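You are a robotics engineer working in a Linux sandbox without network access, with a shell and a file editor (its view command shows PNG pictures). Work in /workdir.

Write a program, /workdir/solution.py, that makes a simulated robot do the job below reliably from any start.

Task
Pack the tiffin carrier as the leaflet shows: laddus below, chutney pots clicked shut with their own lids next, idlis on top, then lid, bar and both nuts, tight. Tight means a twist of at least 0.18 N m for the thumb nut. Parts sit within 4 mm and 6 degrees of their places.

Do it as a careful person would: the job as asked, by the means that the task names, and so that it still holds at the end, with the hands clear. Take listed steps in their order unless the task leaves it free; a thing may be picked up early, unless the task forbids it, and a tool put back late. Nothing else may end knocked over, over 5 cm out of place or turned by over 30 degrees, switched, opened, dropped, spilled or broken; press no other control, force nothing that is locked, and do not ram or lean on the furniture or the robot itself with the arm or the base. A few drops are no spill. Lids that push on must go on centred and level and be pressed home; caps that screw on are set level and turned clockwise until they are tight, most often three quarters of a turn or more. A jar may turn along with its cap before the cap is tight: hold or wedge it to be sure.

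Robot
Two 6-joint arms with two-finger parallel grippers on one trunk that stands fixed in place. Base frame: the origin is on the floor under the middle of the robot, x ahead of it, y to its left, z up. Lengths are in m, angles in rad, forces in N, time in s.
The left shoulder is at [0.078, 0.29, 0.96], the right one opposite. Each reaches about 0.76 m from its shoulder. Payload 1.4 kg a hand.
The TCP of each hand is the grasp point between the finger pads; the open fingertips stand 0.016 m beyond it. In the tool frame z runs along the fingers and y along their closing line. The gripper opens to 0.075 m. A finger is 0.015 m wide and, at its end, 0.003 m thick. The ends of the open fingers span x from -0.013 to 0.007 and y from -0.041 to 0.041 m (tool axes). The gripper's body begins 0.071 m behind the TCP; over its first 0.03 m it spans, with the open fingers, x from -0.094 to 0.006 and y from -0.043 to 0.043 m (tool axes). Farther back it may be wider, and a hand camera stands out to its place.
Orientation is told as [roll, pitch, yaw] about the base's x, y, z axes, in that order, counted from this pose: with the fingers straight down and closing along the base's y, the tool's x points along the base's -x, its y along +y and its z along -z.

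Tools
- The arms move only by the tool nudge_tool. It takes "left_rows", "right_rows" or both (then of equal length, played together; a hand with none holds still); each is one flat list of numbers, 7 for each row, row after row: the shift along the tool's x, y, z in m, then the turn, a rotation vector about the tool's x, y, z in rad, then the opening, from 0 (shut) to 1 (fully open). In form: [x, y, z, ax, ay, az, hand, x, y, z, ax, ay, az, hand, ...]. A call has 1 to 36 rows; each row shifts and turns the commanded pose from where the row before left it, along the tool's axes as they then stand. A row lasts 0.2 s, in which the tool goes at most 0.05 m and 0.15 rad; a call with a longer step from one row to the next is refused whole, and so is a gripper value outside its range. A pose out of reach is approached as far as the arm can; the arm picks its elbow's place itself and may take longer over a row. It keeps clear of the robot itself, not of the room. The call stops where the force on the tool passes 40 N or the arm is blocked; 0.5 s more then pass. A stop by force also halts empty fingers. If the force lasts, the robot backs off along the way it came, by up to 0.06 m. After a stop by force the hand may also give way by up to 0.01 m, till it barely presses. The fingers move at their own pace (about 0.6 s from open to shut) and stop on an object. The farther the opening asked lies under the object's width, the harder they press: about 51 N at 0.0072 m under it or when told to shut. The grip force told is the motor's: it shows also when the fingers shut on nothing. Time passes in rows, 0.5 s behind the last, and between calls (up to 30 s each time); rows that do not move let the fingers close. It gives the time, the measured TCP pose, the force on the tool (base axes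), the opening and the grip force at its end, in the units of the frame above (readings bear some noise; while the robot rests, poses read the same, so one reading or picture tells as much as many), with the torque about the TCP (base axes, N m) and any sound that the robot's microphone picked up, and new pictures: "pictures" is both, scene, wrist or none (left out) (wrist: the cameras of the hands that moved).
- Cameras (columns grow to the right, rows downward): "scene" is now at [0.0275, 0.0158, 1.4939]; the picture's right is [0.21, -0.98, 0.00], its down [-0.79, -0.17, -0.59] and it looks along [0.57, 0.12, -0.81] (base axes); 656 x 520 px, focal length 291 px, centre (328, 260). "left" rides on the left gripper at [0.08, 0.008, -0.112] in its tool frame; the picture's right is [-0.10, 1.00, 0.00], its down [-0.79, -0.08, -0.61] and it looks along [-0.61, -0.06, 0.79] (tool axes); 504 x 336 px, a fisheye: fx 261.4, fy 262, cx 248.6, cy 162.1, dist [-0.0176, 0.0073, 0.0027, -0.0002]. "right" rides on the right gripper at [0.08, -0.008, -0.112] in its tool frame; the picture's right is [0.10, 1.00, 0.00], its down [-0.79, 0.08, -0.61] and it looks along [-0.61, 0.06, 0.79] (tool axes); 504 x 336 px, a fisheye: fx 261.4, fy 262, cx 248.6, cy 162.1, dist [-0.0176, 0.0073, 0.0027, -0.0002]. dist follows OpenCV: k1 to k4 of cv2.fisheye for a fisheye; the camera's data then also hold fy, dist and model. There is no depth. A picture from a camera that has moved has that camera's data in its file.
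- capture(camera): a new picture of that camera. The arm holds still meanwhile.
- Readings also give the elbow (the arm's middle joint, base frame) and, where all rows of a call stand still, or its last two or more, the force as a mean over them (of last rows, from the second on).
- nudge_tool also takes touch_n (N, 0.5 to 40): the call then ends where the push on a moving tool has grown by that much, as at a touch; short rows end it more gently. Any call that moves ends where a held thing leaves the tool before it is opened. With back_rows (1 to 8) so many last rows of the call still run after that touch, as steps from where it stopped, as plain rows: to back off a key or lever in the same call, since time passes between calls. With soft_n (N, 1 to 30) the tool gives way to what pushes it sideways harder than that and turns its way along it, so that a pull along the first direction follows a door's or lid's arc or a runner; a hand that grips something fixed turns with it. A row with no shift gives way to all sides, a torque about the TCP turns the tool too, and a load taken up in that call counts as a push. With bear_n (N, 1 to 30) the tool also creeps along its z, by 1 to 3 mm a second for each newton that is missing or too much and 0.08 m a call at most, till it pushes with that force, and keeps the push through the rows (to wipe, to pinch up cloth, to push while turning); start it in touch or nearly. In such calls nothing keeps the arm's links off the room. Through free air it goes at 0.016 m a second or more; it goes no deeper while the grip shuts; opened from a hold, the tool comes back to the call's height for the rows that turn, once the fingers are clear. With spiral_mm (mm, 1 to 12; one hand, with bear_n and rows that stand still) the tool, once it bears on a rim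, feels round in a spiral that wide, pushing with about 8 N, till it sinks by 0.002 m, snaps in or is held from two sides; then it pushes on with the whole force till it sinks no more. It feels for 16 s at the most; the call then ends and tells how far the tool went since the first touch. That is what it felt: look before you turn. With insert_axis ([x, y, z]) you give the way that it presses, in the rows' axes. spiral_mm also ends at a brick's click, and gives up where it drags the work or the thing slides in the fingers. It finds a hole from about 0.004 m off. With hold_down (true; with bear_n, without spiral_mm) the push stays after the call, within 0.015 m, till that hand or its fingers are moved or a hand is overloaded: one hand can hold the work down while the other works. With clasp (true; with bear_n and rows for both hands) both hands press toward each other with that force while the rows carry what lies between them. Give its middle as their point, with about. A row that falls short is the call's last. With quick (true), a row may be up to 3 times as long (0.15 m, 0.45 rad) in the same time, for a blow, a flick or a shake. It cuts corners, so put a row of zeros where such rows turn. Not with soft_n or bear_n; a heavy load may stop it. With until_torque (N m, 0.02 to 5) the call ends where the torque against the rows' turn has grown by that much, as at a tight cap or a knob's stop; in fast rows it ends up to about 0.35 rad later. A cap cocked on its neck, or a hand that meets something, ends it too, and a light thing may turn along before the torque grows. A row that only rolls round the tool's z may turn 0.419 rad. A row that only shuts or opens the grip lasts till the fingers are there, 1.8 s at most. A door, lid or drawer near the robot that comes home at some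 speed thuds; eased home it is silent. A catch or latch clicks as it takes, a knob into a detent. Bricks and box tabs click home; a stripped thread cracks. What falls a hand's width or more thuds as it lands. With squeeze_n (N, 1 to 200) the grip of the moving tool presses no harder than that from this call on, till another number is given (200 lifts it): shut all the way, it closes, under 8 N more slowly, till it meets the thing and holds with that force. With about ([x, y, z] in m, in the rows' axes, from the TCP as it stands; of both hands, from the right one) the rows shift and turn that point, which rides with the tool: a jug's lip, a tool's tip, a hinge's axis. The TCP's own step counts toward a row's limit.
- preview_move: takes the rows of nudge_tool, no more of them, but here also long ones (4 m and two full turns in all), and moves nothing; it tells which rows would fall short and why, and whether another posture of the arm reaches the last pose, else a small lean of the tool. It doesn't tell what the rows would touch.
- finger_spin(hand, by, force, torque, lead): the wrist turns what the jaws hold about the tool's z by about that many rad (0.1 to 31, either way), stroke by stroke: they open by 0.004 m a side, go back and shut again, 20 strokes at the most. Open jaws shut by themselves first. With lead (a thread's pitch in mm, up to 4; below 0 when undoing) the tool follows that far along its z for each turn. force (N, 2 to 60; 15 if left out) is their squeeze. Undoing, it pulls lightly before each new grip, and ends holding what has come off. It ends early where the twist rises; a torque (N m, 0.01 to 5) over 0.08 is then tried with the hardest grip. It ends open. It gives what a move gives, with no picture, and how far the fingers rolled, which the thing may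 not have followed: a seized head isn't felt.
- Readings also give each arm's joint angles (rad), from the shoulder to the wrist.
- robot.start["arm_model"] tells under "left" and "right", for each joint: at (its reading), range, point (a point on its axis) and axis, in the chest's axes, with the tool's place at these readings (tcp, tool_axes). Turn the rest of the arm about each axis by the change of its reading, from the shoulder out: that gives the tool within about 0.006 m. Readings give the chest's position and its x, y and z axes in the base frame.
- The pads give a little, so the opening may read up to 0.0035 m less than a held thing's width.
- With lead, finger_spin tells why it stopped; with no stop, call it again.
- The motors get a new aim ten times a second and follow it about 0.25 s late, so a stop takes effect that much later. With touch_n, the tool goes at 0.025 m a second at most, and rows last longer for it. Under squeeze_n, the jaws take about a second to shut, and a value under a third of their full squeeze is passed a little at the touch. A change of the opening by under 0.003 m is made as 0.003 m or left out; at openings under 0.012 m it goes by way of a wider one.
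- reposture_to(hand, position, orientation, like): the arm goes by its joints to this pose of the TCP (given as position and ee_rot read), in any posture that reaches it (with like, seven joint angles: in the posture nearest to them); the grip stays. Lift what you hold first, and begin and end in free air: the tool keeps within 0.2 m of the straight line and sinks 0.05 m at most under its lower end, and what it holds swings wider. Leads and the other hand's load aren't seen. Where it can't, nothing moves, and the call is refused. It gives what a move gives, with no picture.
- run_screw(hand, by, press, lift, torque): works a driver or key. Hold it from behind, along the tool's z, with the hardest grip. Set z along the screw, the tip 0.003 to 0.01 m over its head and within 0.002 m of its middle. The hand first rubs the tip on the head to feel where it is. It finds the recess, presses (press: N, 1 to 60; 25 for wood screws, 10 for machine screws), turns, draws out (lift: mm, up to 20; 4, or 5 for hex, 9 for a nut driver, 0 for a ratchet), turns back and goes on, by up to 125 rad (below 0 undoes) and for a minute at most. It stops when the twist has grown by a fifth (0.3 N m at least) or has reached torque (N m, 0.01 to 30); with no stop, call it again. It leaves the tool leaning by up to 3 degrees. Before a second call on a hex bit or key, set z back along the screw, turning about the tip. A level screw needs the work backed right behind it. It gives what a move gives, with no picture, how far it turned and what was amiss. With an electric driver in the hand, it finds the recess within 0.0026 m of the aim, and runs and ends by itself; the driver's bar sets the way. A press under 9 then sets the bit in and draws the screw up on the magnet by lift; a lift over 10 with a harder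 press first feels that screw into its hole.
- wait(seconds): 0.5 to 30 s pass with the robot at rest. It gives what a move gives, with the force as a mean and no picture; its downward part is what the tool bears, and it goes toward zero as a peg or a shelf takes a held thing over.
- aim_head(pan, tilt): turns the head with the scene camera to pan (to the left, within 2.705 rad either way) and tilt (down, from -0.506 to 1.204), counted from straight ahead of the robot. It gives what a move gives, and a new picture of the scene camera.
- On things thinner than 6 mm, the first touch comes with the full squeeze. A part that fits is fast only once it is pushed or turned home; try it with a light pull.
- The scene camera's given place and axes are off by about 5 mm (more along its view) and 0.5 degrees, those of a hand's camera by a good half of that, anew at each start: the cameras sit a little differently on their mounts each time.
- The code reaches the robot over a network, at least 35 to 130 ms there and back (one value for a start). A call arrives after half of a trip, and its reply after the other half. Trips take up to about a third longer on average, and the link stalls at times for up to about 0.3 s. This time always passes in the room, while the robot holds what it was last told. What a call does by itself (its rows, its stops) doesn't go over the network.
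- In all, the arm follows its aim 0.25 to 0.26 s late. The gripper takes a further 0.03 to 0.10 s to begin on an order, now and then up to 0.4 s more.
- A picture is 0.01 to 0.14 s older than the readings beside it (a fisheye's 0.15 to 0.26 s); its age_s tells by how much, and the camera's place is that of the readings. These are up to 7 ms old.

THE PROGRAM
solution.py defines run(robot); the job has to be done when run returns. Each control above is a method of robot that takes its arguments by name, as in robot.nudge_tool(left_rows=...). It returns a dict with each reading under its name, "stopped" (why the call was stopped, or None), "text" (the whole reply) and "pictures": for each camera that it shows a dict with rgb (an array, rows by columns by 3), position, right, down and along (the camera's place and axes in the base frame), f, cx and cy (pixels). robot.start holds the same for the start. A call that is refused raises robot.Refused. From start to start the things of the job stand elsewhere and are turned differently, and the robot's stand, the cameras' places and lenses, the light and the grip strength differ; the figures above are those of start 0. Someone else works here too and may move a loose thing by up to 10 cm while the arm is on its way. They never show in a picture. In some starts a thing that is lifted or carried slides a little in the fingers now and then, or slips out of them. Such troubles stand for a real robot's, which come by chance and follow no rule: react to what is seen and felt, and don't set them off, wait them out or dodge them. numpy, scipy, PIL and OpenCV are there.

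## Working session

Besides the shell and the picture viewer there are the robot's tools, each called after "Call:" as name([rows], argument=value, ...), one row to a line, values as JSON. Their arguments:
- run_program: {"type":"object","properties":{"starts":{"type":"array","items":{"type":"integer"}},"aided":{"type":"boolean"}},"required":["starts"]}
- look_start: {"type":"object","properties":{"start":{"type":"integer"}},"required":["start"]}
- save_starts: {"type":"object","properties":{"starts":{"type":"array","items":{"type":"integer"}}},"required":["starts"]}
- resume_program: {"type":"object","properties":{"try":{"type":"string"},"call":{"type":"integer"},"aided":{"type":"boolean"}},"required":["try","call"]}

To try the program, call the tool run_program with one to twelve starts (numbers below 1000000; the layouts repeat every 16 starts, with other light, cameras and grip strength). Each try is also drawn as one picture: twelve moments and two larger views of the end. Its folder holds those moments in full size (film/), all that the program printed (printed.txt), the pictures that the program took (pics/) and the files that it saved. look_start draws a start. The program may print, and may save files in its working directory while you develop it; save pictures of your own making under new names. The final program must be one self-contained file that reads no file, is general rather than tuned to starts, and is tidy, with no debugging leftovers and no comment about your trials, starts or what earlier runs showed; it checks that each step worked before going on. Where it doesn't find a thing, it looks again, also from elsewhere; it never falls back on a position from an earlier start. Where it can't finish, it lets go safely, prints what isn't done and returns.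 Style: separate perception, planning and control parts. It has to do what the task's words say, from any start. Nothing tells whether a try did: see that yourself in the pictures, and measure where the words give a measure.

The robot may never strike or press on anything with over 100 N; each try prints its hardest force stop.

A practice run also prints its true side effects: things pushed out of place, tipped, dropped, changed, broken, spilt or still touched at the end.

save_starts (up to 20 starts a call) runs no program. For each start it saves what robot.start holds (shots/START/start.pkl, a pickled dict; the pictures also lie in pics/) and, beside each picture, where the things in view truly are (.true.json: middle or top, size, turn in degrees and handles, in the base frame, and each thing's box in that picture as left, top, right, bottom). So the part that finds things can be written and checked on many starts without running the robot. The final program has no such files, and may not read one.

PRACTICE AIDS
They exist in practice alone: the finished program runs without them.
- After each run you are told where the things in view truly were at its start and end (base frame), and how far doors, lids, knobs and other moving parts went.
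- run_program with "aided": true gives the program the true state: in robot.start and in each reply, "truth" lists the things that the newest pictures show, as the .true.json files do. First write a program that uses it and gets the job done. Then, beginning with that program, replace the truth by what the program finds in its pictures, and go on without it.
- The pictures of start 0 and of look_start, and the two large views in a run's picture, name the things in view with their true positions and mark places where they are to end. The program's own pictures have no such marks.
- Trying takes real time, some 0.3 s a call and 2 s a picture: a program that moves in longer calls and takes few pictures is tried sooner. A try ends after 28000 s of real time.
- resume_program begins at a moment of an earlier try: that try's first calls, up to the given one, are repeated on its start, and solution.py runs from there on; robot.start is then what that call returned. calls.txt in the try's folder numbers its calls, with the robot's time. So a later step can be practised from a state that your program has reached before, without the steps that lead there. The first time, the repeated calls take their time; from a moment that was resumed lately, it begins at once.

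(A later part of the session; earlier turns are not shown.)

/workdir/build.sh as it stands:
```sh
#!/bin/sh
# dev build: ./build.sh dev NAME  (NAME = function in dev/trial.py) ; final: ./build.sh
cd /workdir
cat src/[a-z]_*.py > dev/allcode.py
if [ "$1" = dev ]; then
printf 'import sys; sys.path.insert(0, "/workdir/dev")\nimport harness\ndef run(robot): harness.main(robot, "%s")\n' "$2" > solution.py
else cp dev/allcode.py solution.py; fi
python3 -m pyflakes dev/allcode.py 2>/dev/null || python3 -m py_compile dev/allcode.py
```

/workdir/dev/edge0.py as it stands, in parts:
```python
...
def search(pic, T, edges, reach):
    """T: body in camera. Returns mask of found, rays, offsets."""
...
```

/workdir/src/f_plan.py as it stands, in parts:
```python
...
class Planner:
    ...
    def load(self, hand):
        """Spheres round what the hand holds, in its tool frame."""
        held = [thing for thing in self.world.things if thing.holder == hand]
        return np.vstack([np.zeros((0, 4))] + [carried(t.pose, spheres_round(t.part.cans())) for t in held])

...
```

Call:
run_program(starts=[45,46,47,48,49,50,51,52,53,54,55,56], aided=false)

```text
start 45: the program ran to its end; ended at 3172 s after 1772 calls; force stops 0; side effects: none; picture: runs/029_start45/film.png
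truly, at the start (base frame, m): tiffin frame middle [0.445, 0.164, 0.831], turned 53.0 degrees; divided tin middle [0.364, 0.404, 0.768], turned -52.0 degrees; pot tin middle [0.521, 0.543, 0.768], turned -42.0 degrees; divided tin middle [0.516, 0.399, 0.768], turned -50.0 degrees; tiffin lid middle [0.369, 0.548, 0.753], turned -44.0 degrees; laddu middle [0.358, -0.014, 0.763], turned -90.0 degrees; idli middle [0.431, -0.014, 0.755], turned -90.0 degrees; laddu middle [0.358, -0.086, 0.763], turned -90.0 degrees; idli middle [0.431, -0.086, 0.755], turned -90.0 degrees; laddu middle [0.359, -0.158, 0.763], turned -90.0 degrees; idli middle [0.432, -0.158, 0.755], turned -90.0 degrees; laddu middle [0.359, -0.23, 0.763], turned -90.0 degrees; idli middle [0.432, -0.23, 0.755], turned -90.0 degrees; chutney pot middle [0.504, -0.014, 0.757], turned -90.0 degrees; chutney pot middle [0.505, -0.23, 0.757], turned -90.0 degrees; carrying bar middle [0.577, -0.072, 0.772], turned -90.0 degrees
truly, at the end (base frame, m): tiffin frame middle [0.319, 0.118, 0.831], turned -37.0 degrees; divided tin middle [0.32, 0.118, 0.773], turned -37.0 degrees; pot tin middle [0.319, 0.117, 0.818], turned -38.0 degrees; divided tin middle [0.319, 0.117, 0.863], turned -37.0 degrees; tiffin lid middle [0.319, 0.117, 0.893], turned -37.0 degrees; carrying bar middle [0.32, 0.118, 0.919], turned -38.0 degrees; thumb nut middle [0.374, 0.076, 0.916], turned -90.0 degrees; thumb nut middle [0.264, 0.159, 0.916], turned -139.0 degrees; purple parts tray middle [0.443, 0.474, 0.748], turned -92.0 degrees; purple parts tray middle [0.469, -0.122, 0.748], turned -90.0 degrees
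the right hand was stopped: stopped in row 6 (right hand): the held thing left the tool; the commanded pose is now the measured one
the red pot slipped out of the right hand
the nut does not go onto the rods
the nut does not go onto the rods
the nut does not go onto the rods
the nut does not go onto the rods
the nut does not go onto the rods
the tiffin carrier is packed

start 46: the program ran to its end; ended at 1962 s after 956 calls; force stops 0; side effects: none; picture: runs/029_start46/film.png
truly, at the start (base frame, m): tiffin frame middle [0.528, 0.015, 0.831], turned 11.0 degrees; divided tin middle [0.351, 0.227, 0.768], turned -54.0 degrees; pot tin middle [0.512, 0.361, 0.768], turned -44.0 degrees; divided tin middle [0.503, 0.217, 0.768], turned -52.0 degrees; tiffin lid middle [0.361, 0.371, 0.753], turned -46.0 degrees; laddu middle [0.348, -0.142, 0.763], turned -96.0 degrees; idli middle [0.42, -0.149, 0.755], turned -96.0 degrees; laddu middle [0.34, -0.213, 0.763], turned -96.0 degrees; idli middle [0.401, -0.225, 0.755], turned -179.0 degrees; laddu middle [0.333, -0.285, 0.763], turned -96.0 degrees; idli middle [0.391, -0.287, 0.755], turned -95.0 degrees; laddu middle [0.325, -0.356, 0.763], turned -96.0 degrees; idli middle [0.398, -0.364, 0.755], turned -96.0 degrees; chutney pot middle [0.493, -0.157, 0.757], turned -96.0 degrees; chutney pot middle [0.471, -0.371, 0.757], turned -96.0 degrees; carrying bar middle [0.56, -0.222, 0.772], turned -96.0 degrees
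truly, at the end (base frame, m): tiffin frame middle [0.315, -0.004, 0.831], turned -43.0 degrees; divided tin middle [0.316, -0.003, 0.863], turned -43.0 degrees; pot tin middle [0.315, -0.004, 0.818], turned -43.0 degrees; divided tin middle [0.315, -0.003, 0.773], turned -43.0 degrees; tiffin lid middle [0.315, -0.004, 0.893], turned -43.0 degrees; carrying bar middle [0.315, -0.003, 0.919], turned -44.0 degrees; thumb nut middle [0.365, -0.051, 0.916], turned -92.0 degrees; thumb nut middle [0.265, 0.044, 0.916], turned -130.0 degrees; purple parts tray middle [0.446, -0.26, 0.748], turned -96.0 degrees; purple parts tray middle [0.432, 0.294, 0.748], turned -94.0 degrees
the tiffin carrier is packed

start 47: the program ran to its end; ended at 2102 s after 1062 calls; force stops 0; side effects: none; picture: runs/029_start47/film.png
truly, at the start (base frame, m): tiffin frame middle [0.444, 0.153, 0.831], turned -6.0 degrees; divided tin middle [0.347, 0.382, 0.768], turned -51.0 degrees; pot tin middle [0.501, 0.523, 0.768], turned -41.0 degrees; divided tin middle [0.499, 0.379, 0.768], turned -49.0 degrees; tiffin lid middle [0.349, 0.526, 0.753], turned -43.0 degrees; laddu middle [0.346, -0.035, 0.763], turned -97.0 degrees; idli middle [0.419, -0.045, 0.755], turned -97.0 degrees; laddu middle [0.337, -0.107, 0.763], turned -97.0 degrees; idli middle [0.41, -0.116, 0.755], turned -97.0 degrees; laddu middle [0.328, -0.178, 0.763], turned -97.0 degrees; idli middle [0.401, -0.188, 0.755], turned -97.0 degrees; laddu middle [0.319, -0.25, 0.763], turned -97.0 degrees; idli middle [0.391, -0.259, 0.755], turned -97.0 degrees; chutney pot middle [0.491, -0.054, 0.757], turned -97.0 degrees; chutney pot middle [0.464, -0.268, 0.757], turned -97.0 degrees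; carrying bar middle [0.556, -0.121, 0.772], turned -97.0 degrees
truly, at the end (base frame, m): tiffin frame middle [0.322, 0.11, 0.831], turned -30.0 degrees; divided tin middle [0.322, 0.11, 0.863], turned -31.0 degrees; pot tin middle [0.322, 0.11, 0.818], turned -30.0 degrees; divided tin middle [0.322, 0.11, 0.773], turned -30.0 degrees; tiffin lid middle [0.323, 0.111, 0.893], turned -30.0 degrees; carrying bar middle [0.322, 0.111, 0.919], turned -30.0 degrees; thumb nut middle [0.382, 0.075, 0.916], turned -167.0 degrees; thumb nut middle [0.263, 0.145, 0.916], turned -24.0 degrees; purple parts tray middle [0.424, 0.452, 0.748], turned -91.0 degrees; purple parts tray middle [0.442, -0.157, 0.748], turned -97.0 degrees
the green pot does not go all the way down
the tiffin carrier is packed

start 48: the program ran to its end; ended at 2158 s after 1104 calls; force stops 0; side effects: none; picture: runs/029_start48/film.png
truly, at the start (base frame, m): tiffin frame middle [0.545, 0.166, 0.831], turned -90.0 degrees; divided tin middle [0.475, 0.415, 0.768], turned -49.0 degrees; pot tin middle [0.625, 0.561, 0.768], turned -39.0 degrees; divided tin middle [0.627, 0.417, 0.768], turned -47.0 degrees; tiffin lid middle [0.473, 0.559, 0.753], turned -41.0 degrees; laddu middle [0.437, -0.033, 0.763], turned -95.0 degrees; idli middle [0.51, -0.04, 0.755], turned -95.0 degrees; laddu middle [0.431, -0.105, 0.763], turned -95.0 degrees; idli middle [0.503, -0.111, 0.755], turned -95.0 degrees; laddu middle [0.424, -0.177, 0.763], turned -95.0 degrees; idli middle [0.497, -0.183, 0.755], turned -95.0 degrees; laddu middle [0.418, -0.248, 0.763], turned -95.0 degrees; idli middle [0.49, -0.255, 0.755], turned -95.0 degrees; chutney pot middle [0.582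, -0.046, 0.757], turned -95.0 degrees; chutney pot middle [0.563, -0.261, 0.757], turned -95.0 degrees; carrying bar middle [0.65, -0.111, 0.772], turned -95.0 degrees
truly, at the end (base frame, m): tiffin frame middle [0.415, 0.106, 0.831], turned -42.0 degrees; divided tin middle [0.416, 0.106, 0.773], turned -42.0 degrees; pot tin middle [0.415, 0.106, 0.818], turned -41.0 degrees; divided tin middle [0.415, 0.106, 0.863], turned -42.0 degrees; tiffin lid middle [0.415, 0.106, 0.893], turned -42.0 degrees; carrying bar middle [0.415, 0.107, 0.919], turned -43.0 degrees; thumb nut middle [0.364, 0.152, 0.916], turned -124.0 degrees; thumb nut middle [0.467, 0.06, 0.916], turned -85.0 degrees; purple parts tray middle [0.537, -0.151, 0.748], turned -95.0 degrees
the laddu does not sit right
the laddu slipped out of the right hand
the tiffin carrier is packed

start 49: the program ran to its end; ended at 2059 s after 1011 calls; force stops 0; side effects: none; picture: runs/029_start49/film.png
truly, at the start (base frame, m): tiffin frame middle [0.384, 0.082, 0.831], turned -9.0 degrees; divided tin middle [0.347, 0.379, 0.768], turned -43.0 degrees; pot tin middle [0.481, 0.54, 0.768], turned -33.0 degrees; divided tin middle [0.498, 0.397, 0.768], turned -41.0 degrees; tiffin lid middle [0.33, 0.522, 0.753], turned -35.0 degrees; laddu middle [0.273, -0.068, 0.763], turned -89.0 degrees; idli middle [0.346, -0.067, 0.755], turned -89.0 degrees; laddu middle [0.275, -0.14, 0.763], turned -89.0 degrees; idli middle [0.348, -0.139, 0.755], turned -89.0 degrees; laddu middle [0.276, -0.212, 0.763], turned -89.0 degrees; idli middle [0.349, -0.211, 0.755], turned -89.0 degrees; laddu middle [0.277, -0.284, 0.763], turned -89.0 degrees; idli middle [0.35, -0.283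, 0.755], turned -89.0 degrees; chutney pot middle [0.419, -0.065, 0.757], turned -89.0 degrees; chutney pot middle [0.423, -0.281, 0.757], turned -89.0 degrees; carrying bar middle [0.493, -0.122, 0.772], turned -89.0 degrees
truly, at the end (base frame, m): tiffin frame middle [0.277, 0.074, 0.831], turned -27.0 degrees; divided tin middle [0.278, 0.075, 0.863], turned -27.0 degrees; pot tin middle [0.278, 0.074, 0.818], turned -26.0 degrees; divided tin middle [0.277, 0.074, 0.773], turned -26.0 degrees; tiffin lid middle [0.278, 0.074, 0.893], turned 153.0 degrees; carrying bar middle [0.278, 0.074, 0.919], turned -27.0 degrees; thumb nut middle [0.339, 0.043, 0.916], turned -165.0 degrees; thumb nut middle [0.215, 0.105, 0.916], turned 6.0 degrees; purple parts tray middle [0.385, -0.174, 0.748], turned -89.0 degrees; purple parts tray middle [0.414, 0.459, 0.748], turned -83.0 degrees
the tiffin carrier is packed

start 50: the program ran to its end; ended at 1988 s after 958 calls; force stops 0; side effects: none; picture: runs/029_start50/film.png
truly, at the start (base frame, m): tiffin frame middle [0.47, 0.076, 0.831], turned 45.0 degrees; divided tin middle [0.424, 0.318, 0.768], turned -50.0 degrees; pot tin middle [0.576, 0.462, 0.768], turned -40.0 degrees; divided tin middle [0.576, 0.318, 0.768], turned -48.0 degrees; tiffin lid middle [0.424, 0.462, 0.753], turned -42.0 degrees; laddu middle [0.382, -0.149, 0.763], turned -81.0 degrees; idli middle [0.454, -0.137, 0.755], turned -81.0 degrees; laddu middle [0.393, -0.22, 0.763], turned -81.0 degrees; idli middle [0.483, -0.22, 0.755], turned -85.0 degrees; laddu middle [0.405, -0.291, 0.763], turned -81.0 degrees; idli middle [0.477, -0.279, 0.755], turned -81.0 degrees; laddu middle [0.417, -0.362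, 0.763], turned -81.0 degrees; idli middle [0.489, -0.35, 0.755], turned -81.0 degrees; chutney pot middle [0.526, -0.125, 0.757], turned -81.0 degrees; chutney pot middle [0.561, -0.339, 0.757], turned -81.0 degrees; carrying bar middle [0.607, -0.171, 0.772], turned -81.0 degrees
truly, at the end (base frame, m): tiffin frame middle [0.369, -0.02, 0.831], turned -49.0 degrees; divided tin middle [0.37, -0.021, 0.773], turned -50.0 degrees; pot tin middle [0.369, -0.021, 0.818], turned -50.0 degrees; divided tin middle [0.369, -0.02, 0.863], turned -50.0 degrees; tiffin lid middle [0.369, -0.021, 0.893], turned -50.0 degrees; carrying bar middle [0.368, -0.02, 0.919], turned -50.0 degrees; thumb nut middle [0.414, -0.073, 0.916], turned -71.0 degrees; thumb nut middle [0.324, 0.032, 0.916], turned -40.0 degrees; purple parts tray middle [0.508, -0.238, 0.748], turned -81.0 degrees; purple parts tray middle [0.5, 0.39, 0.748], turned -90.0 degrees
the tiffin carrier is packed

start 51: the program ran to its end; ended at 2031 s after 991 calls; force stops 0; side effects: none; picture: runs/029_start51/film.png
truly, at the start (base frame, m): tiffin frame middle [0.578, -0.034, 0.831], turned 155.0 degrees; divided tin middle [0.449, 0.213, 0.768], turned -51.0 degrees; pot tin middle [0.605, 0.353, 0.768], turned -41.0 degrees; divided tin middle [0.601, 0.209, 0.768], turned -49.0 degrees; tiffin lid middle [0.453, 0.357, 0.753], turned -43.0 degrees; laddu middle [0.369, -0.208, 0.763], turned -89.0 degrees; idli middle [0.442, -0.207, 0.755], turned -89.0 degrees; laddu middle [0.37, -0.28, 0.763], turned -89.0 degrees; idli middle [0.436, -0.27, 0.755], turned 38.0 degrees; laddu middle [0.372, -0.352, 0.763], turned -89.0 degrees; idli middle [0.445, -0.351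, 0.755], turned -89.0 degrees; laddu middle [0.373, -0.424, 0.763], turned -89.0 degrees; idli middle [0.446, -0.423, 0.755], turned -89.0 degrees; chutney pot middle [0.515, -0.206, 0.757], turned -89.0 degrees; chutney pot middle [0.519, -0.422, 0.757], turned -89.0 degrees; carrying bar middle [0.589, -0.262, 0.772], turned -89.0 degrees
truly, at the end (base frame, m): tiffin frame middle [0.365, -0.06, 0.831], turned 128.0 degrees; divided tin middle [0.364, -0.06, 0.773], turned -52.0 degrees; pot tin middle [0.365, -0.06, 0.818], turned -52.0 degrees; divided tin middle [0.366, -0.06, 0.863], turned -52.0 degrees; tiffin lid middle [0.366, -0.06, 0.893], turned -52.0 degrees; carrying bar middle [0.365, -0.06, 0.919], turned -52.0 degrees; thumb nut middle [0.322, -0.006, 0.916], turned -25.0 degrees; thumb nut middle [0.407, -0.115, 0.916], turned -60.0 degrees; purple parts tray middle [0.481, -0.314, 0.748], turned -89.0 degrees
the green pot has been moved
the tiffin carrier is packed

start 52: the program ran to its end; ended at 2142 s after 1016 calls; force stops 0; side effects: none; picture: runs/029_start52/film.png
truly, at the start (base frame, m): tiffin frame middle [0.505, 0.0, 0.831], turned -128.0 degrees; divided tin middle [0.451, 0.237, 0.768], turned -42.0 degrees; pot tin middle [0.582, 0.4, 0.768], turned -32.0 degrees; divided tin middle [0.602, 0.258, 0.768], turned -40.0 degrees; tiffin lid middle [0.431, 0.379, 0.753], turned -34.0 degrees; laddu middle [0.395, -0.169, 0.763], turned -96.0 degrees; idli middle [0.467, -0.177, 0.755], turned -96.0 degrees; laddu middle [0.388, -0.241, 0.763], turned -96.0 degrees; idli middle [0.445, -0.248, 0.755], turned 40.0 degrees; laddu middle [0.381, -0.313, 0.763], turned -96.0 degrees; idli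 middle [0.453, -0.32, 0.755], turned -96.0 degrees; laddu middle [0.373, -0.384, 0.763], turned -96.0 degrees; idli middle [0.446, -0.392, 0.755], turned -96.0 degrees; chutney pot middle [0.54, -0.184, 0.757], turned -96.0 degrees; chutney pot middle [0.519, -0.399, 0.757], turned -96.0 degrees; carrying bar middle [0.607, -0.249, 0.772], turned -96.0 degrees
truly, at the end (base frame, m): tiffin frame middle [0.369, -0.03, 0.831], turned 129.0 degrees; divided tin middle [0.369, -0.031, 0.773], turned -51.0 degrees; pot tin middle [0.369, -0.031, 0.818], turned -51.0 degrees; divided tin middle [0.37, -0.03, 0.863], turned -51.0 degrees; tiffin lid middle [0.369, -0.03, 0.893], turned -51.0 degrees; carrying bar middle [0.37, -0.03, 0.919], turned -52.0 degrees; thumb nut middle [0.412, -0.084, 0.916], turned -73.0 degrees; thumb nut middle [0.326, 0.024, 0.916], turned -146.0 degrees; purple parts tray middle [0.494, -0.288, 0.748], turned -96.0 degrees
the green pot lid has been moved
the tiffin carrier is packed

start 53: the program ran to its end; ended at 2050 s after 956 calls; force stops 0; side effects: none; picture: runs/029_start53/film.png
truly, at the start (base frame, m): tiffin frame middle [0.497, 0.016, 0.831], turned 149.0 degrees; divided tin middle [0.414, 0.25, 0.768], turned -54.0 degrees; pot tin middle [0.576, 0.382, 0.768], turned -44.0 degrees; divided tin middle [0.565, 0.239, 0.768], turned -52.0 degrees; tiffin lid middle [0.424, 0.393, 0.753], turned -46.0 degrees; laddu middle [0.375, -0.194, 0.763], turned -80.0 degrees; idli middle [0.447, -0.182, 0.755], turned -80.0 degrees; laddu middle [0.388, -0.265, 0.763], turned -80.0 degrees; idli middle [0.463, -0.24, 0.755], turned 15.0 degrees; laddu middle [0.4, -0.336, 0.763], turned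 -80.0 degrees; idli middle [0.457, -0.317, 0.755], turned 105.0 degrees; laddu middle [0.412, -0.407, 0.763], turned -80.0 degrees; idli middle [0.484, -0.395, 0.755], turned -80.0 degrees; chutney pot middle [0.519, -0.17, 0.757], turned -80.0 degrees; chutney pot middle [0.556, -0.382, 0.757], turned -80.0 degrees; carrying bar middle [0.601, -0.214, 0.772], turned -80.0 degrees
truly, at the end (base frame, m): tiffin frame middle [0.364, -0.055, 0.831], turned 127.0 degrees; divided tin middle [0.365, -0.055, 0.773], turned -54.0 degrees; pot tin middle [0.365, -0.055, 0.818], turned -53.0 degrees; divided tin middle [0.365, -0.055, 0.863], turned -53.0 degrees; tiffin lid middle [0.364, -0.055, 0.893], turned -53.0 degrees; carrying bar middle [0.364, -0.055, 0.919], turned -54.0 degrees; thumb nut middle [0.323, 0.001, 0.916], turned 10.0 degrees; thumb nut middle [0.405, -0.11, 0.916], turned -107.0 degrees; purple parts tray middle [0.502, -0.282, 0.748], turned -80.0 degrees
the tiffin carrier is packed

start 54: the program ran to its end; ended at 1982 s after 924 calls; force stops 0; side effects: none; picture: runs/029_start54/film.png
truly, at the start (base frame, m): tiffin frame middle [0.538, -0.036, 0.831], turned 34.0 degrees; divided tin middle [0.464, 0.215, 0.768], turned -58.0 degrees; pot tin middle [0.634, 0.337, 0.768], turned -48.0 degrees; divided tin middle [0.615, 0.195, 0.768], turned -56.0 degrees; tiffin lid middle [0.484, 0.358, 0.753], turned -50.0 degrees; laddu middle [0.426, -0.229, 0.763], turned -86.0 degrees; idli middle [0.499, -0.223, 0.755], turned -86.0 degrees; laddu middle [0.431, -0.301, 0.763], turned -86.0 degrees; idli middle [0.504, -0.295, 0.755], turned -86.0 degrees; laddu middle [0.436, -0.372, 0.763], turned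 -86.0 degrees; idli middle [0.498, -0.353, 0.755], turned 90.0 degrees; laddu middle [0.441, -0.444, 0.763], turned -86.0 degrees; idli middle [0.514, -0.439, 0.755], turned -86.0 degrees; chutney pot middle [0.572, -0.218, 0.757], turned -86.0 degrees; chutney pot middle [0.587, -0.434, 0.757], turned -86.0 degrees; carrying bar middle [0.649, -0.271, 0.772], turned -86.0 degrees
truly, at the end (base frame, m): tiffin frame middle [0.407, -0.066, 0.831], turned -58.0 degrees; divided tin middle [0.407, -0.066, 0.773], turned -58.0 degrees; pot tin middle [0.407, -0.066, 0.818], turned -58.0 degrees; divided tin middle [0.407, -0.066, 0.863], turned -58.0 degrees; tiffin lid middle [0.407, -0.067, 0.893], turned -58.0 degrees; carrying bar middle [0.407, -0.065, 0.919], turned -58.0 degrees; thumb nut middle [0.444, -0.124, 0.916], turned -58.0 degrees; thumb nut middle [0.37, -0.007, 0.916], turned -56.0 degrees; purple parts tray middle [0.543, -0.328, 0.748], turned -86.0 degrees
the tiffin carrier is packed

start 55: the program ran to its end; ended at 2059 s after 979 calls; force stops 0; side effects: none; picture: runs/029_start55/film.png
truly, at the start (base frame, m): tiffin frame middle [0.482, 0.057, 0.831], turned -87.0 degrees; divided tin middle [0.434, 0.372, 0.768], turned -58.0 degrees; pot tin middle [0.604, 0.494, 0.768], turned -48.0 degrees; divided tin middle [0.585, 0.352, 0.768], turned -56.0 degrees; tiffin lid middle [0.454, 0.515, 0.753], turned -50.0 degrees; laddu middle [0.39, -0.106, 0.763], turned -93.0 degrees; idli middle [0.463, -0.109, 0.755], turned -93.0 degrees; laddu middle [0.387, -0.178, 0.763], turned -93.0 degrees; idli middle [0.459, -0.181, 0.755], turned -93.0 degrees; laddu middle [0.383, -0.25, 0.763], turned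 -93.0 degrees; idli middle [0.457, -0.271, 0.755], turned 85.0 degrees; laddu middle [0.38, -0.322, 0.763], turned -93.0 degrees; idli middle [0.453, -0.325, 0.755], turned -93.0 degrees; chutney pot middle [0.536, -0.113, 0.757], turned -93.0 degrees; chutney pot middle [0.526, -0.328, 0.757], turned -93.0 degrees; carrying bar middle [0.606, -0.174, 0.772], turned -93.0 degrees
truly, at the end (base frame, m): tiffin frame middle [0.368, 0.029, 0.831], turned -43.0 degrees; divided tin middle [0.368, 0.029, 0.773], turned -44.0 degrees; pot tin middle [0.368, 0.029, 0.818], turned -43.0 degrees; divided tin middle [0.369, 0.03, 0.863], turned -44.0 degrees; tiffin lid middle [0.369, 0.03, 0.893], turned -44.0 degrees; carrying bar middle [0.369, 0.029, 0.919], turned -44.0 degrees; thumb nut middle [0.318, 0.077, 0.916], turned 15.0 degrees; thumb nut middle [0.418, -0.018, 0.916], turned 136.0 degrees; purple parts tray middle [0.495, -0.219, 0.748], turned -93.0 degrees; purple parts tray middle [0.519, 0.433, 0.748], turned -98.0 degrees
the tiffin carrier is packed

start 56: the program ran to its end; ended at 2186 s after 1053 calls; force stops 0; side effects: none; picture: runs/029_start56/film.png
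truly, at the start (base frame, m): tiffin frame middle [0.57, 0.011, 0.831], turned -111.0 degrees; divided tin middle [0.441, 0.267, 0.768], turned -52.0 degrees; pot tin middle [0.597, 0.406, 0.768], turned -42.0 degrees; divided tin middle [0.593, 0.262, 0.768], turned -50.0 degrees; tiffin lid middle [0.445, 0.411, 0.753], turned -44.0 degrees; laddu middle [0.41, -0.155, 0.763], turned -95.0 degrees; idli middle [0.482, -0.161, 0.755], turned -95.0 degrees; laddu middle [0.404, -0.227, 0.763], turned -95.0 degrees; idli middle [0.476, -0.233, 0.755], turned -95.0 degrees; laddu middle [0.398, -0.298, 0.763], turned -95.0 degrees; idli middle [0.47, -0.305, 0.755], turned -95.0 degrees; laddu middle [0.391, -0.37, 0.763], turned -95.0 degrees; idli middle [0.464, -0.376, 0.755], turned -95.0 degrees; chutney pot middle [0.555, -0.167, 0.757], turned -95.0 degrees; chutney pot middle [0.537, -0.382, 0.757], turned -95.0 degrees; carrying bar middle [0.623, -0.231, 0.772], turned -95.0 degrees
truly, at the end (base frame, m): tiffin frame middle [0.372, -0.021, 0.831], turned -53.0 degrees; divided tin middle [0.372, -0.022, 0.773], turned -53.0 degrees; pot tin middle [0.372, -0.021, 0.818], turned -54.0 degrees; divided tin middle [0.373, -0.02, 0.863], turned -53.0 degrees; tiffin lid middle [0.372, -0.021, 0.893], turned -52.0 degrees; carrying bar middle [0.372, -0.021, 0.919], turned -53.0 degrees; thumb nut middle [0.331, 0.034, 0.916], turned 14.0 degrees; thumb nut middle [0.413, -0.076, 0.916], turned 137.0 degrees; purple parts tray middle [0.51, -0.272, 0.748], turned -95.0 degrees
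the divided tin does not go onto the rods
the tiffin carrier is packed
```

```bash
cd /workdir
ls runs/029_start45 | head; ls runs/029_start45/pics | wc -l; ls runs/029_start45/pics | head -5; sed -n '1,5p;500,503p' runs/029_start45/calls.txt | cut -c1-300; du -sh runs; df -h /workdir | tail -1; python3 -c "
from PIL import Image; print(Image.open('runs/029_start45/film.png').size)"
```

```text
calls.txt
film
film.png
pics
printed.txt
solution.py
892
000_left.json
000_left.png
000_right.json
000_right.png
000_scene.json
1 0.8 s reposture_to
2 5.6 s nudge_tool
3 6.4 s reposture_to
4 10.6 s nudge_tool
5 11.7 s aim_head
500 976.6 s nudge_tool
501 977.4 s nudge_tool
502 978.5 s nudge_tool
503 981.9 s nudge_tool
15G	runs
/dev/vda        252G   18G   65G  22% /
(1280, 1000)
```

View /workdir/runs/029_start48/film.png

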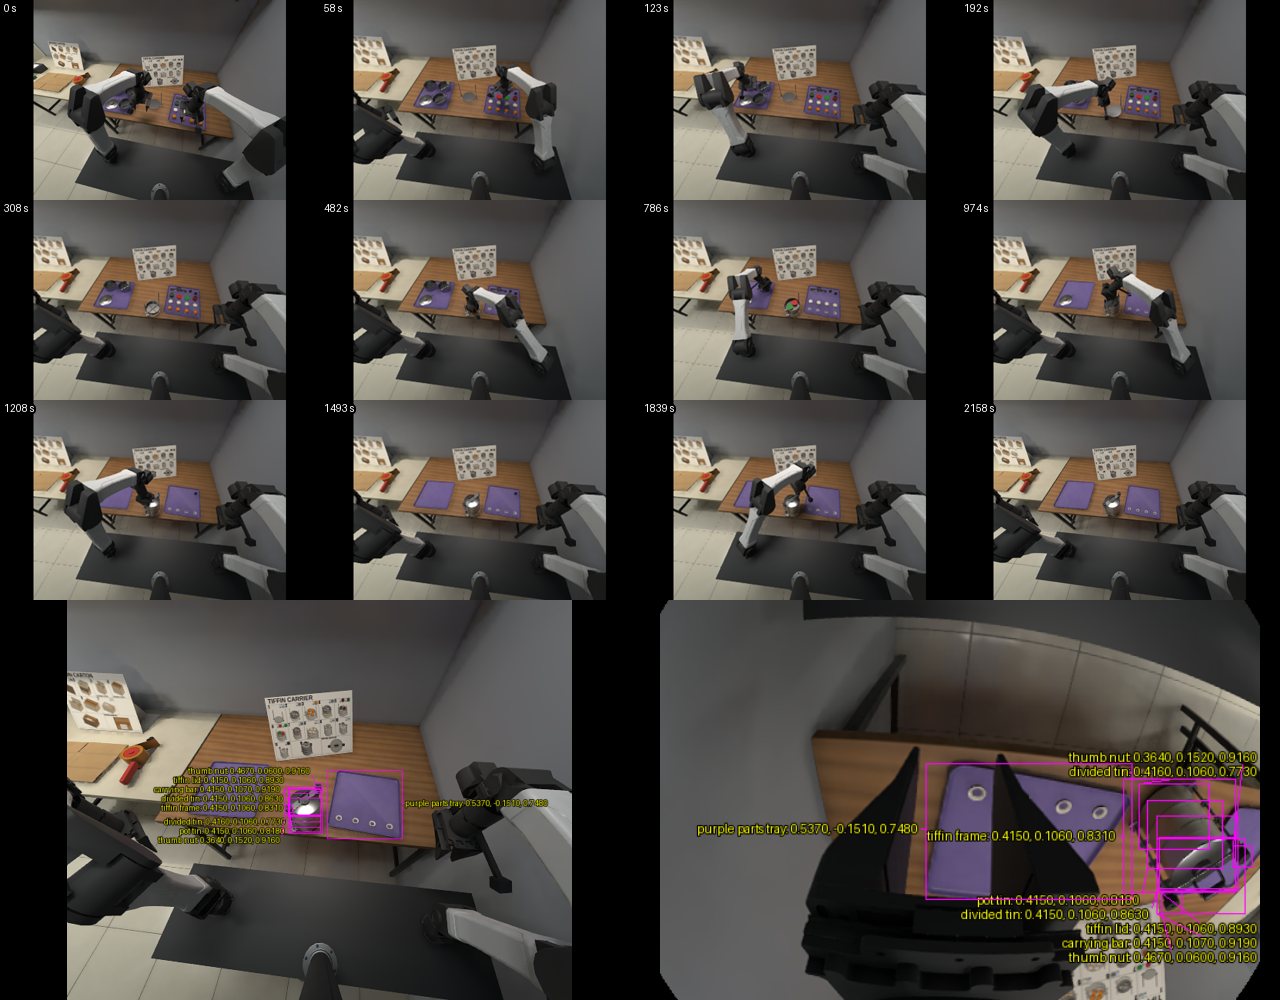

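```bash
cd /workdir; cat > dev/layers.py <<'E'
# contact sheet of the last right-hand picture before each left-hand phase (laddus, pots, idlis)
import sys, glob, re, json, cv2, numpy as np
rows=[]
ds=sorted(glob.glob('/workdir/runs/%s*'%sys.argv[1]))[int(sys.argv[2]):int(sys.argv[3])]
for d in ds:
    P=sorted((int(m[1]),m[2],f) for f in glob.glob(d+'/pics/*.png') for m in [re.search(r'(\d+)_(\w+)\.png',f)] if m[2]!='scene' and int(m[1])>0)
    runs=[]
    for p in P:
        if runs and runs[-1][0][1]==p[1]: runs[-1].append(p)
        else: runs.append([p])
    R=[r for r,nx in zip(runs,runs[1:]) if r[0][1]=='right' and len(r)>=20]
    R=R[1:4] if R[0][0][0]<30 else R[:3]
    ims=[]
    for r in R:
        im=cv2.rotate(cv2.imread(r[-1][2]),cv2.ROTATE_180)[95:300,130:380]
        im=(255*(im/255.)**.7).astype(np.uint8); cv2.putText(im,'%s:%d'%(d.split('start')[-1],r[-1][0]),(2,14),0,.5,(0,255,255),1); ims.append(im)
    while len(ims)<3: ims.append(ims[0]*0)
    rows.append(np.hstack(ims))
if len(rows)%2: rows.append(rows[0]*0)
cv2.imwrite('/workdir/dev/v.png',np.vstack([np.hstack(rows[i:i+2]) for i in range(0,len(rows),2)]))
E
python3 dev/layers.py 029 0 12; python3 -c "
from PIL import Image; print(Image.open('/workdir/dev/v.png').size)"
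```

```text
(1500, 1230)
```

View /workdir/dev/v.png

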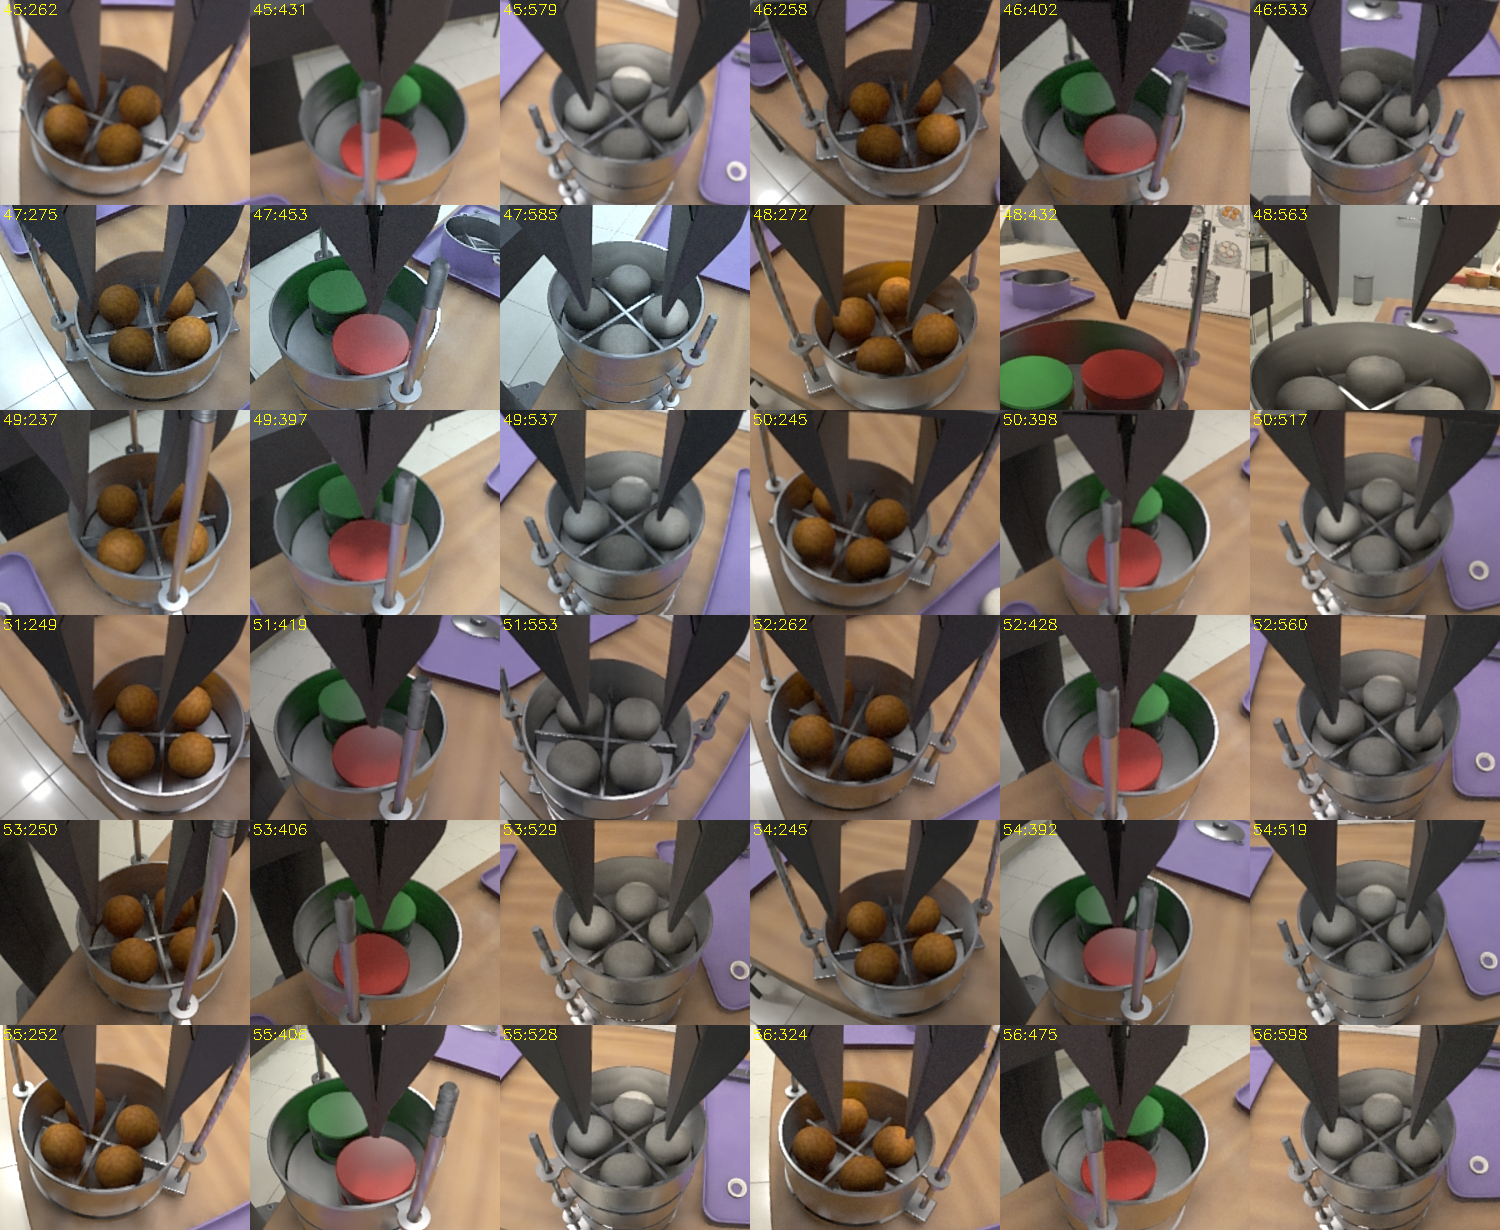

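```bash
cd /workdir; python3 - <<'E'
import glob,re,json,numpy as np
d='runs/029_start45'
P=sorted((int(m[1]),m[2],f) for f in glob.glob(d+'/pics/*.json') for m in [re.search(r'(\d+)_(\w+)\.json',f)])
last=None
for n,c,f in P:
    if n<620: continue
    j=json.load(open(f)); 
    if last is None: print(j.keys())
    p=np.array(j['position']); a=np.array(j['along'])
    if last is None or np.linalg.norm(p-last)>0.03: print(n,c[0],np.round(p*1e3),np.round(a,2))
    last=p
E
```

```text
dict_keys(['position', 'right', 'down', 'along', 'f', 'cx', 'cy', 'fy', 'dist', 'model', 'age_s'])
626 r [446. -76. 856.] [ 0.93  0.07 -0.37]
631 r [ 252.   14. 1054.] [ 0.43  0.81 -0.38]
646 r [ 257.   10. 1054.] [ 0.43  0.81 -0.39]
649 r [ 482. -256.  876.] [ 0.74  0.49 -0.46]
654 r [ 482. -255.  843.] [ 0.74  0.49 -0.46]
658 r [ 482. -256.  875.] [ 0.74  0.49 -0.46]
660 r [ 270.   22. 1039.] [ 0.74  0.48 -0.47]
662 r [ 354.  -72. 1027.] [-0.26  0.93 -0.26]
664 r [ 268.   21. 1039.] [ 0.74  0.48 -0.47]
689 l [ 316.   -5. 1065.] [ 0.45  0.64 -0.62]
692 l [ 318.   -6. 1029.] [ 0.45  0.64 -0.62]
787 r [ 510. -348.  877.] [ 0.39  0.79 -0.48]
790 r [ 512. -348.  842.] [ 0.4   0.79 -0.47]
793 r [ 513. -348.  875.] [ 0.4   0.79 -0.47]
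795 r [ 292.   41. 1035.] [-0.26  0.86 -0.45]
797 r [ 230.   25. 1115.] [ 0.6   0.41 -0.69]
800 r [ 290.   38. 1036.] [-0.25  0.86 -0.44]
922 r [ 209.  -47. 1051.] [ 0.48  0.82 -0.31]
924 r [ 295.   35. 1032.] [-0.27  0.87 -0.42]
1032 r [ 511. -351.  873.] [ 0.4   0.8  -0.44]
1042 r [ 523. -310.  933.] [ 0.25  0.62 -0.74]
1044 r [ 374. -250.  976.] [ 0.86  0.15 -0.48]
1047 r [ 541. -359.  878.] [ 0.18  0.85 -0.49]
1051 r [ 542. -359.  842.] [ 0.18  0.86 -0.48]
1054 r [ 543. -360.  875.] [ 0.18  0.86 -0.48]
1057 r [ 294.   40. 1035.] [-0.26  0.85 -0.45]
1059 r [ 265.  -68. 1034.] [ 0.18  0.94 -0.27]
1061 r [ 294.   36. 1040.] [-0.26  0.86 -0.44]
1242 r [ 172.    2. 1036.] [ 0.74  0.6  -0.29]
1244 r [ 294.   38. 1036.] [-0.27  0.86 -0.43]
1379 r [ 508. -354.  876.] [ 0.4   0.8  -0.45]
1387 r [ 470. -312.  878.] [ 0.65  0.61 -0.46]
1390 r [ 513. -349.  876.] [ 0.39  0.79 -0.47]
1394 r [ 513. -350.  842.] [ 0.39  0.79 -0.47]
1397 r [ 512. -351.  873.] [ 0.39  0.79 -0.47]
1399 r [ 294.   40. 1036.] [-0.27  0.85 -0.45]
1401 r [ 126.   48. 1052.] [ 0.88  0.35 -0.32]
1403 r [ 292.   39. 1034.] [-0.26  0.86 -0.44]
1504 r [ 222.  -56. 1048.] [ 0.32  0.89 -0.32]
1506 r [ 295.   34. 1034.] [-0.27  0.86 -0.42]
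1581 l [ 200.   64. 1065.] [ 0.48  0.62 -0.62]
1583 l [ 200.   71. 1031.] [ 0.47  0.63 -0.62]
1697 l [ 318.   -4. 1058.] [ 0.45  0.65 -0.62]
1699 l [ 316.   -5. 1022.] [ 0.46  0.64 -0.62]
1711 l [154. 253. 987.] [ 0.73 -0.68 -0.09]
1713 l [154. 256. 952.] [ 0.73 -0.67 -0.1 ]
1718 r [ 395.  -43. 1026.] [-0.16  0.92 -0.37]
1720 r [395. -43. 989.] [-0.17  0.91 -0.38]
1812 r [460. -35. 988.] [-0.62  0.78 -0.09]
1814 r [457. -40. 950.] [-0.6   0.8  -0.09]
1825 l [ 154.  152. 1056.] [ 0.79  0.03 -0.61]
1827 l [ 155.  154. 1020.] [ 0.79  0.02 -0.62]
```

```bash
cd /workdir; ls runs/029_start45/pics | grep png | awk -F_ '$1>=793 && $1<=860 {printf "%s ", $1}'; cat > dev/sheet.py <<'E'
import sys,glob,cv2,numpy as np
# sheet.py run cols scale x0 x1 y0 y1 nums...
d=sorted(glob.glob('/workdir/runs/%s*'%sys.argv[1]))[0]; cols=int(sys.argv[2]); sc=float(sys.argv[3]); x0,x1,y0,y1=map(int,sys.argv[4:8]); a=[]
fs={int(f.split('/')[-1].split('_')[0]):f for f in glob.glob(d+'/pics/*.png')}
for n in map(int,sys.argv[8:]):
    n=min(k for k in fs if k>=n); im=cv2.rotate(cv2.imread(fs[n]),cv2.ROTATE_180)[y0:y1,x0:x1]
    im=cv2.resize((255*(im/255.)**.7).astype(np.uint8),None,fx=sc,fy=sc,interpolation=cv2.INTER_CUBIC); cv2.putText(im,str(n),(2,14),0,.5,(0,255,255),1); a.append(im)
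while len(a)%cols: a.append(a[0]*0)
cv2.imwrite('/workdir/dev/v.png',np.vstack([np.hstack(a[i:i+cols]) for i in range(0,len(a),cols)]))
E
python3 dev/sheet.py 029_start45 3 1 0 504 0 336 795 797 800 808 812 820 1506 1560 1575
```

```text
793 795 797 800 804 809 813 824 827 829 831 834 838 840 842 845 850 855 858 
```

View /workdir/dev/v.png

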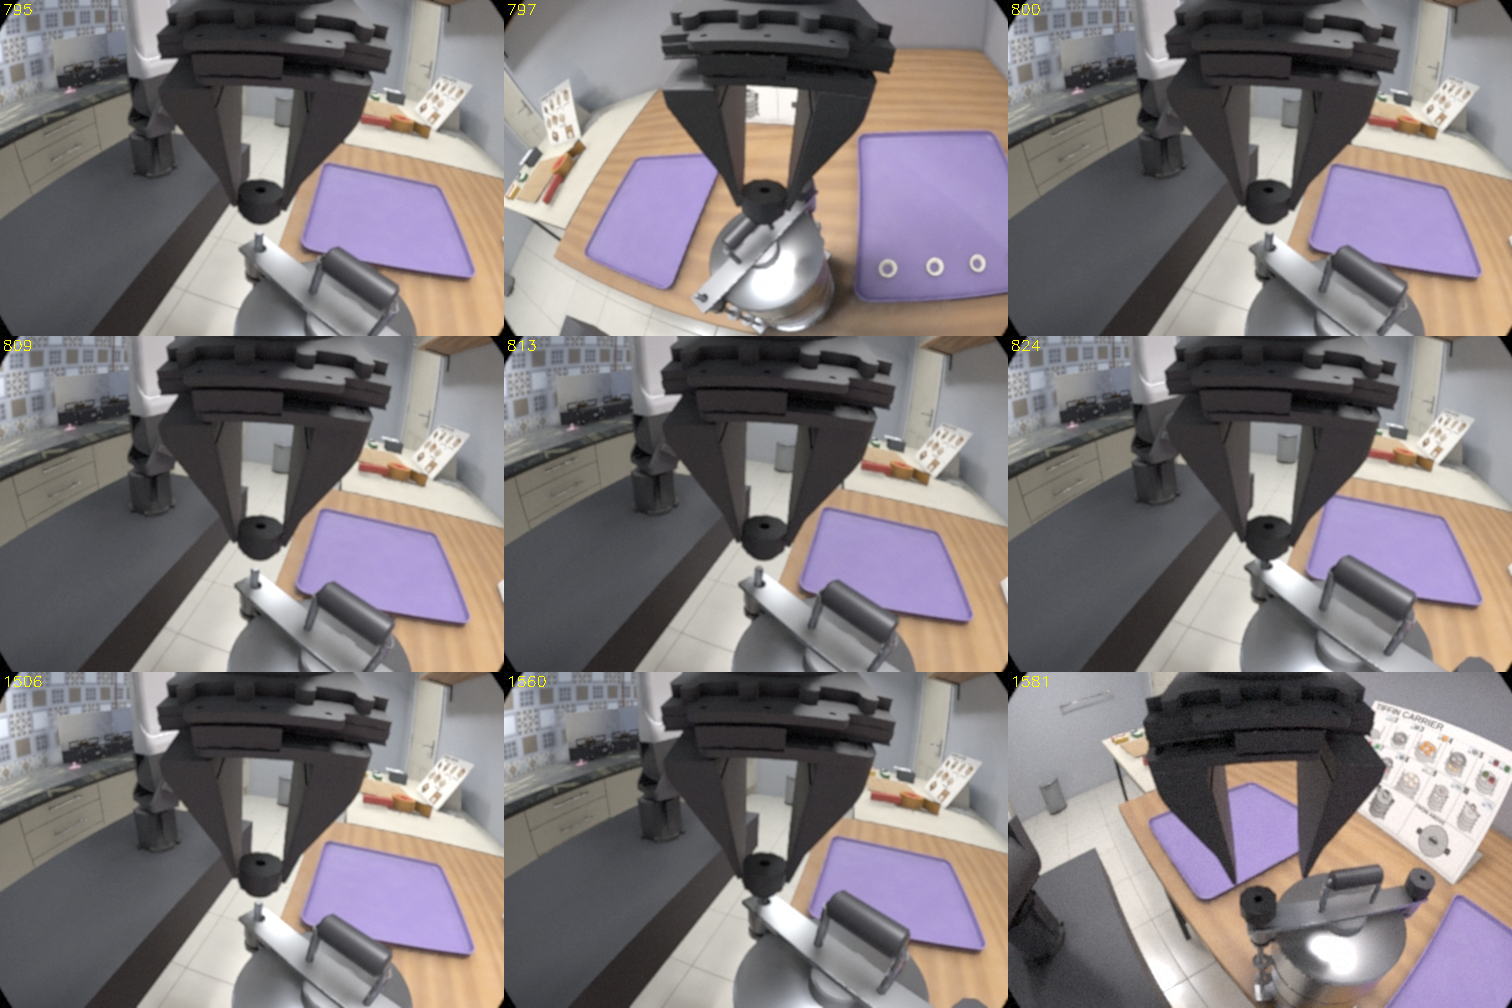

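```bash
cd /workdir; ./build.sh dev steps; cat solution.py
```

```text
import sys; sys.path.insert(0, "/workdir/dev")
import harness
def run(robot): harness.main(robot, "steps")
```

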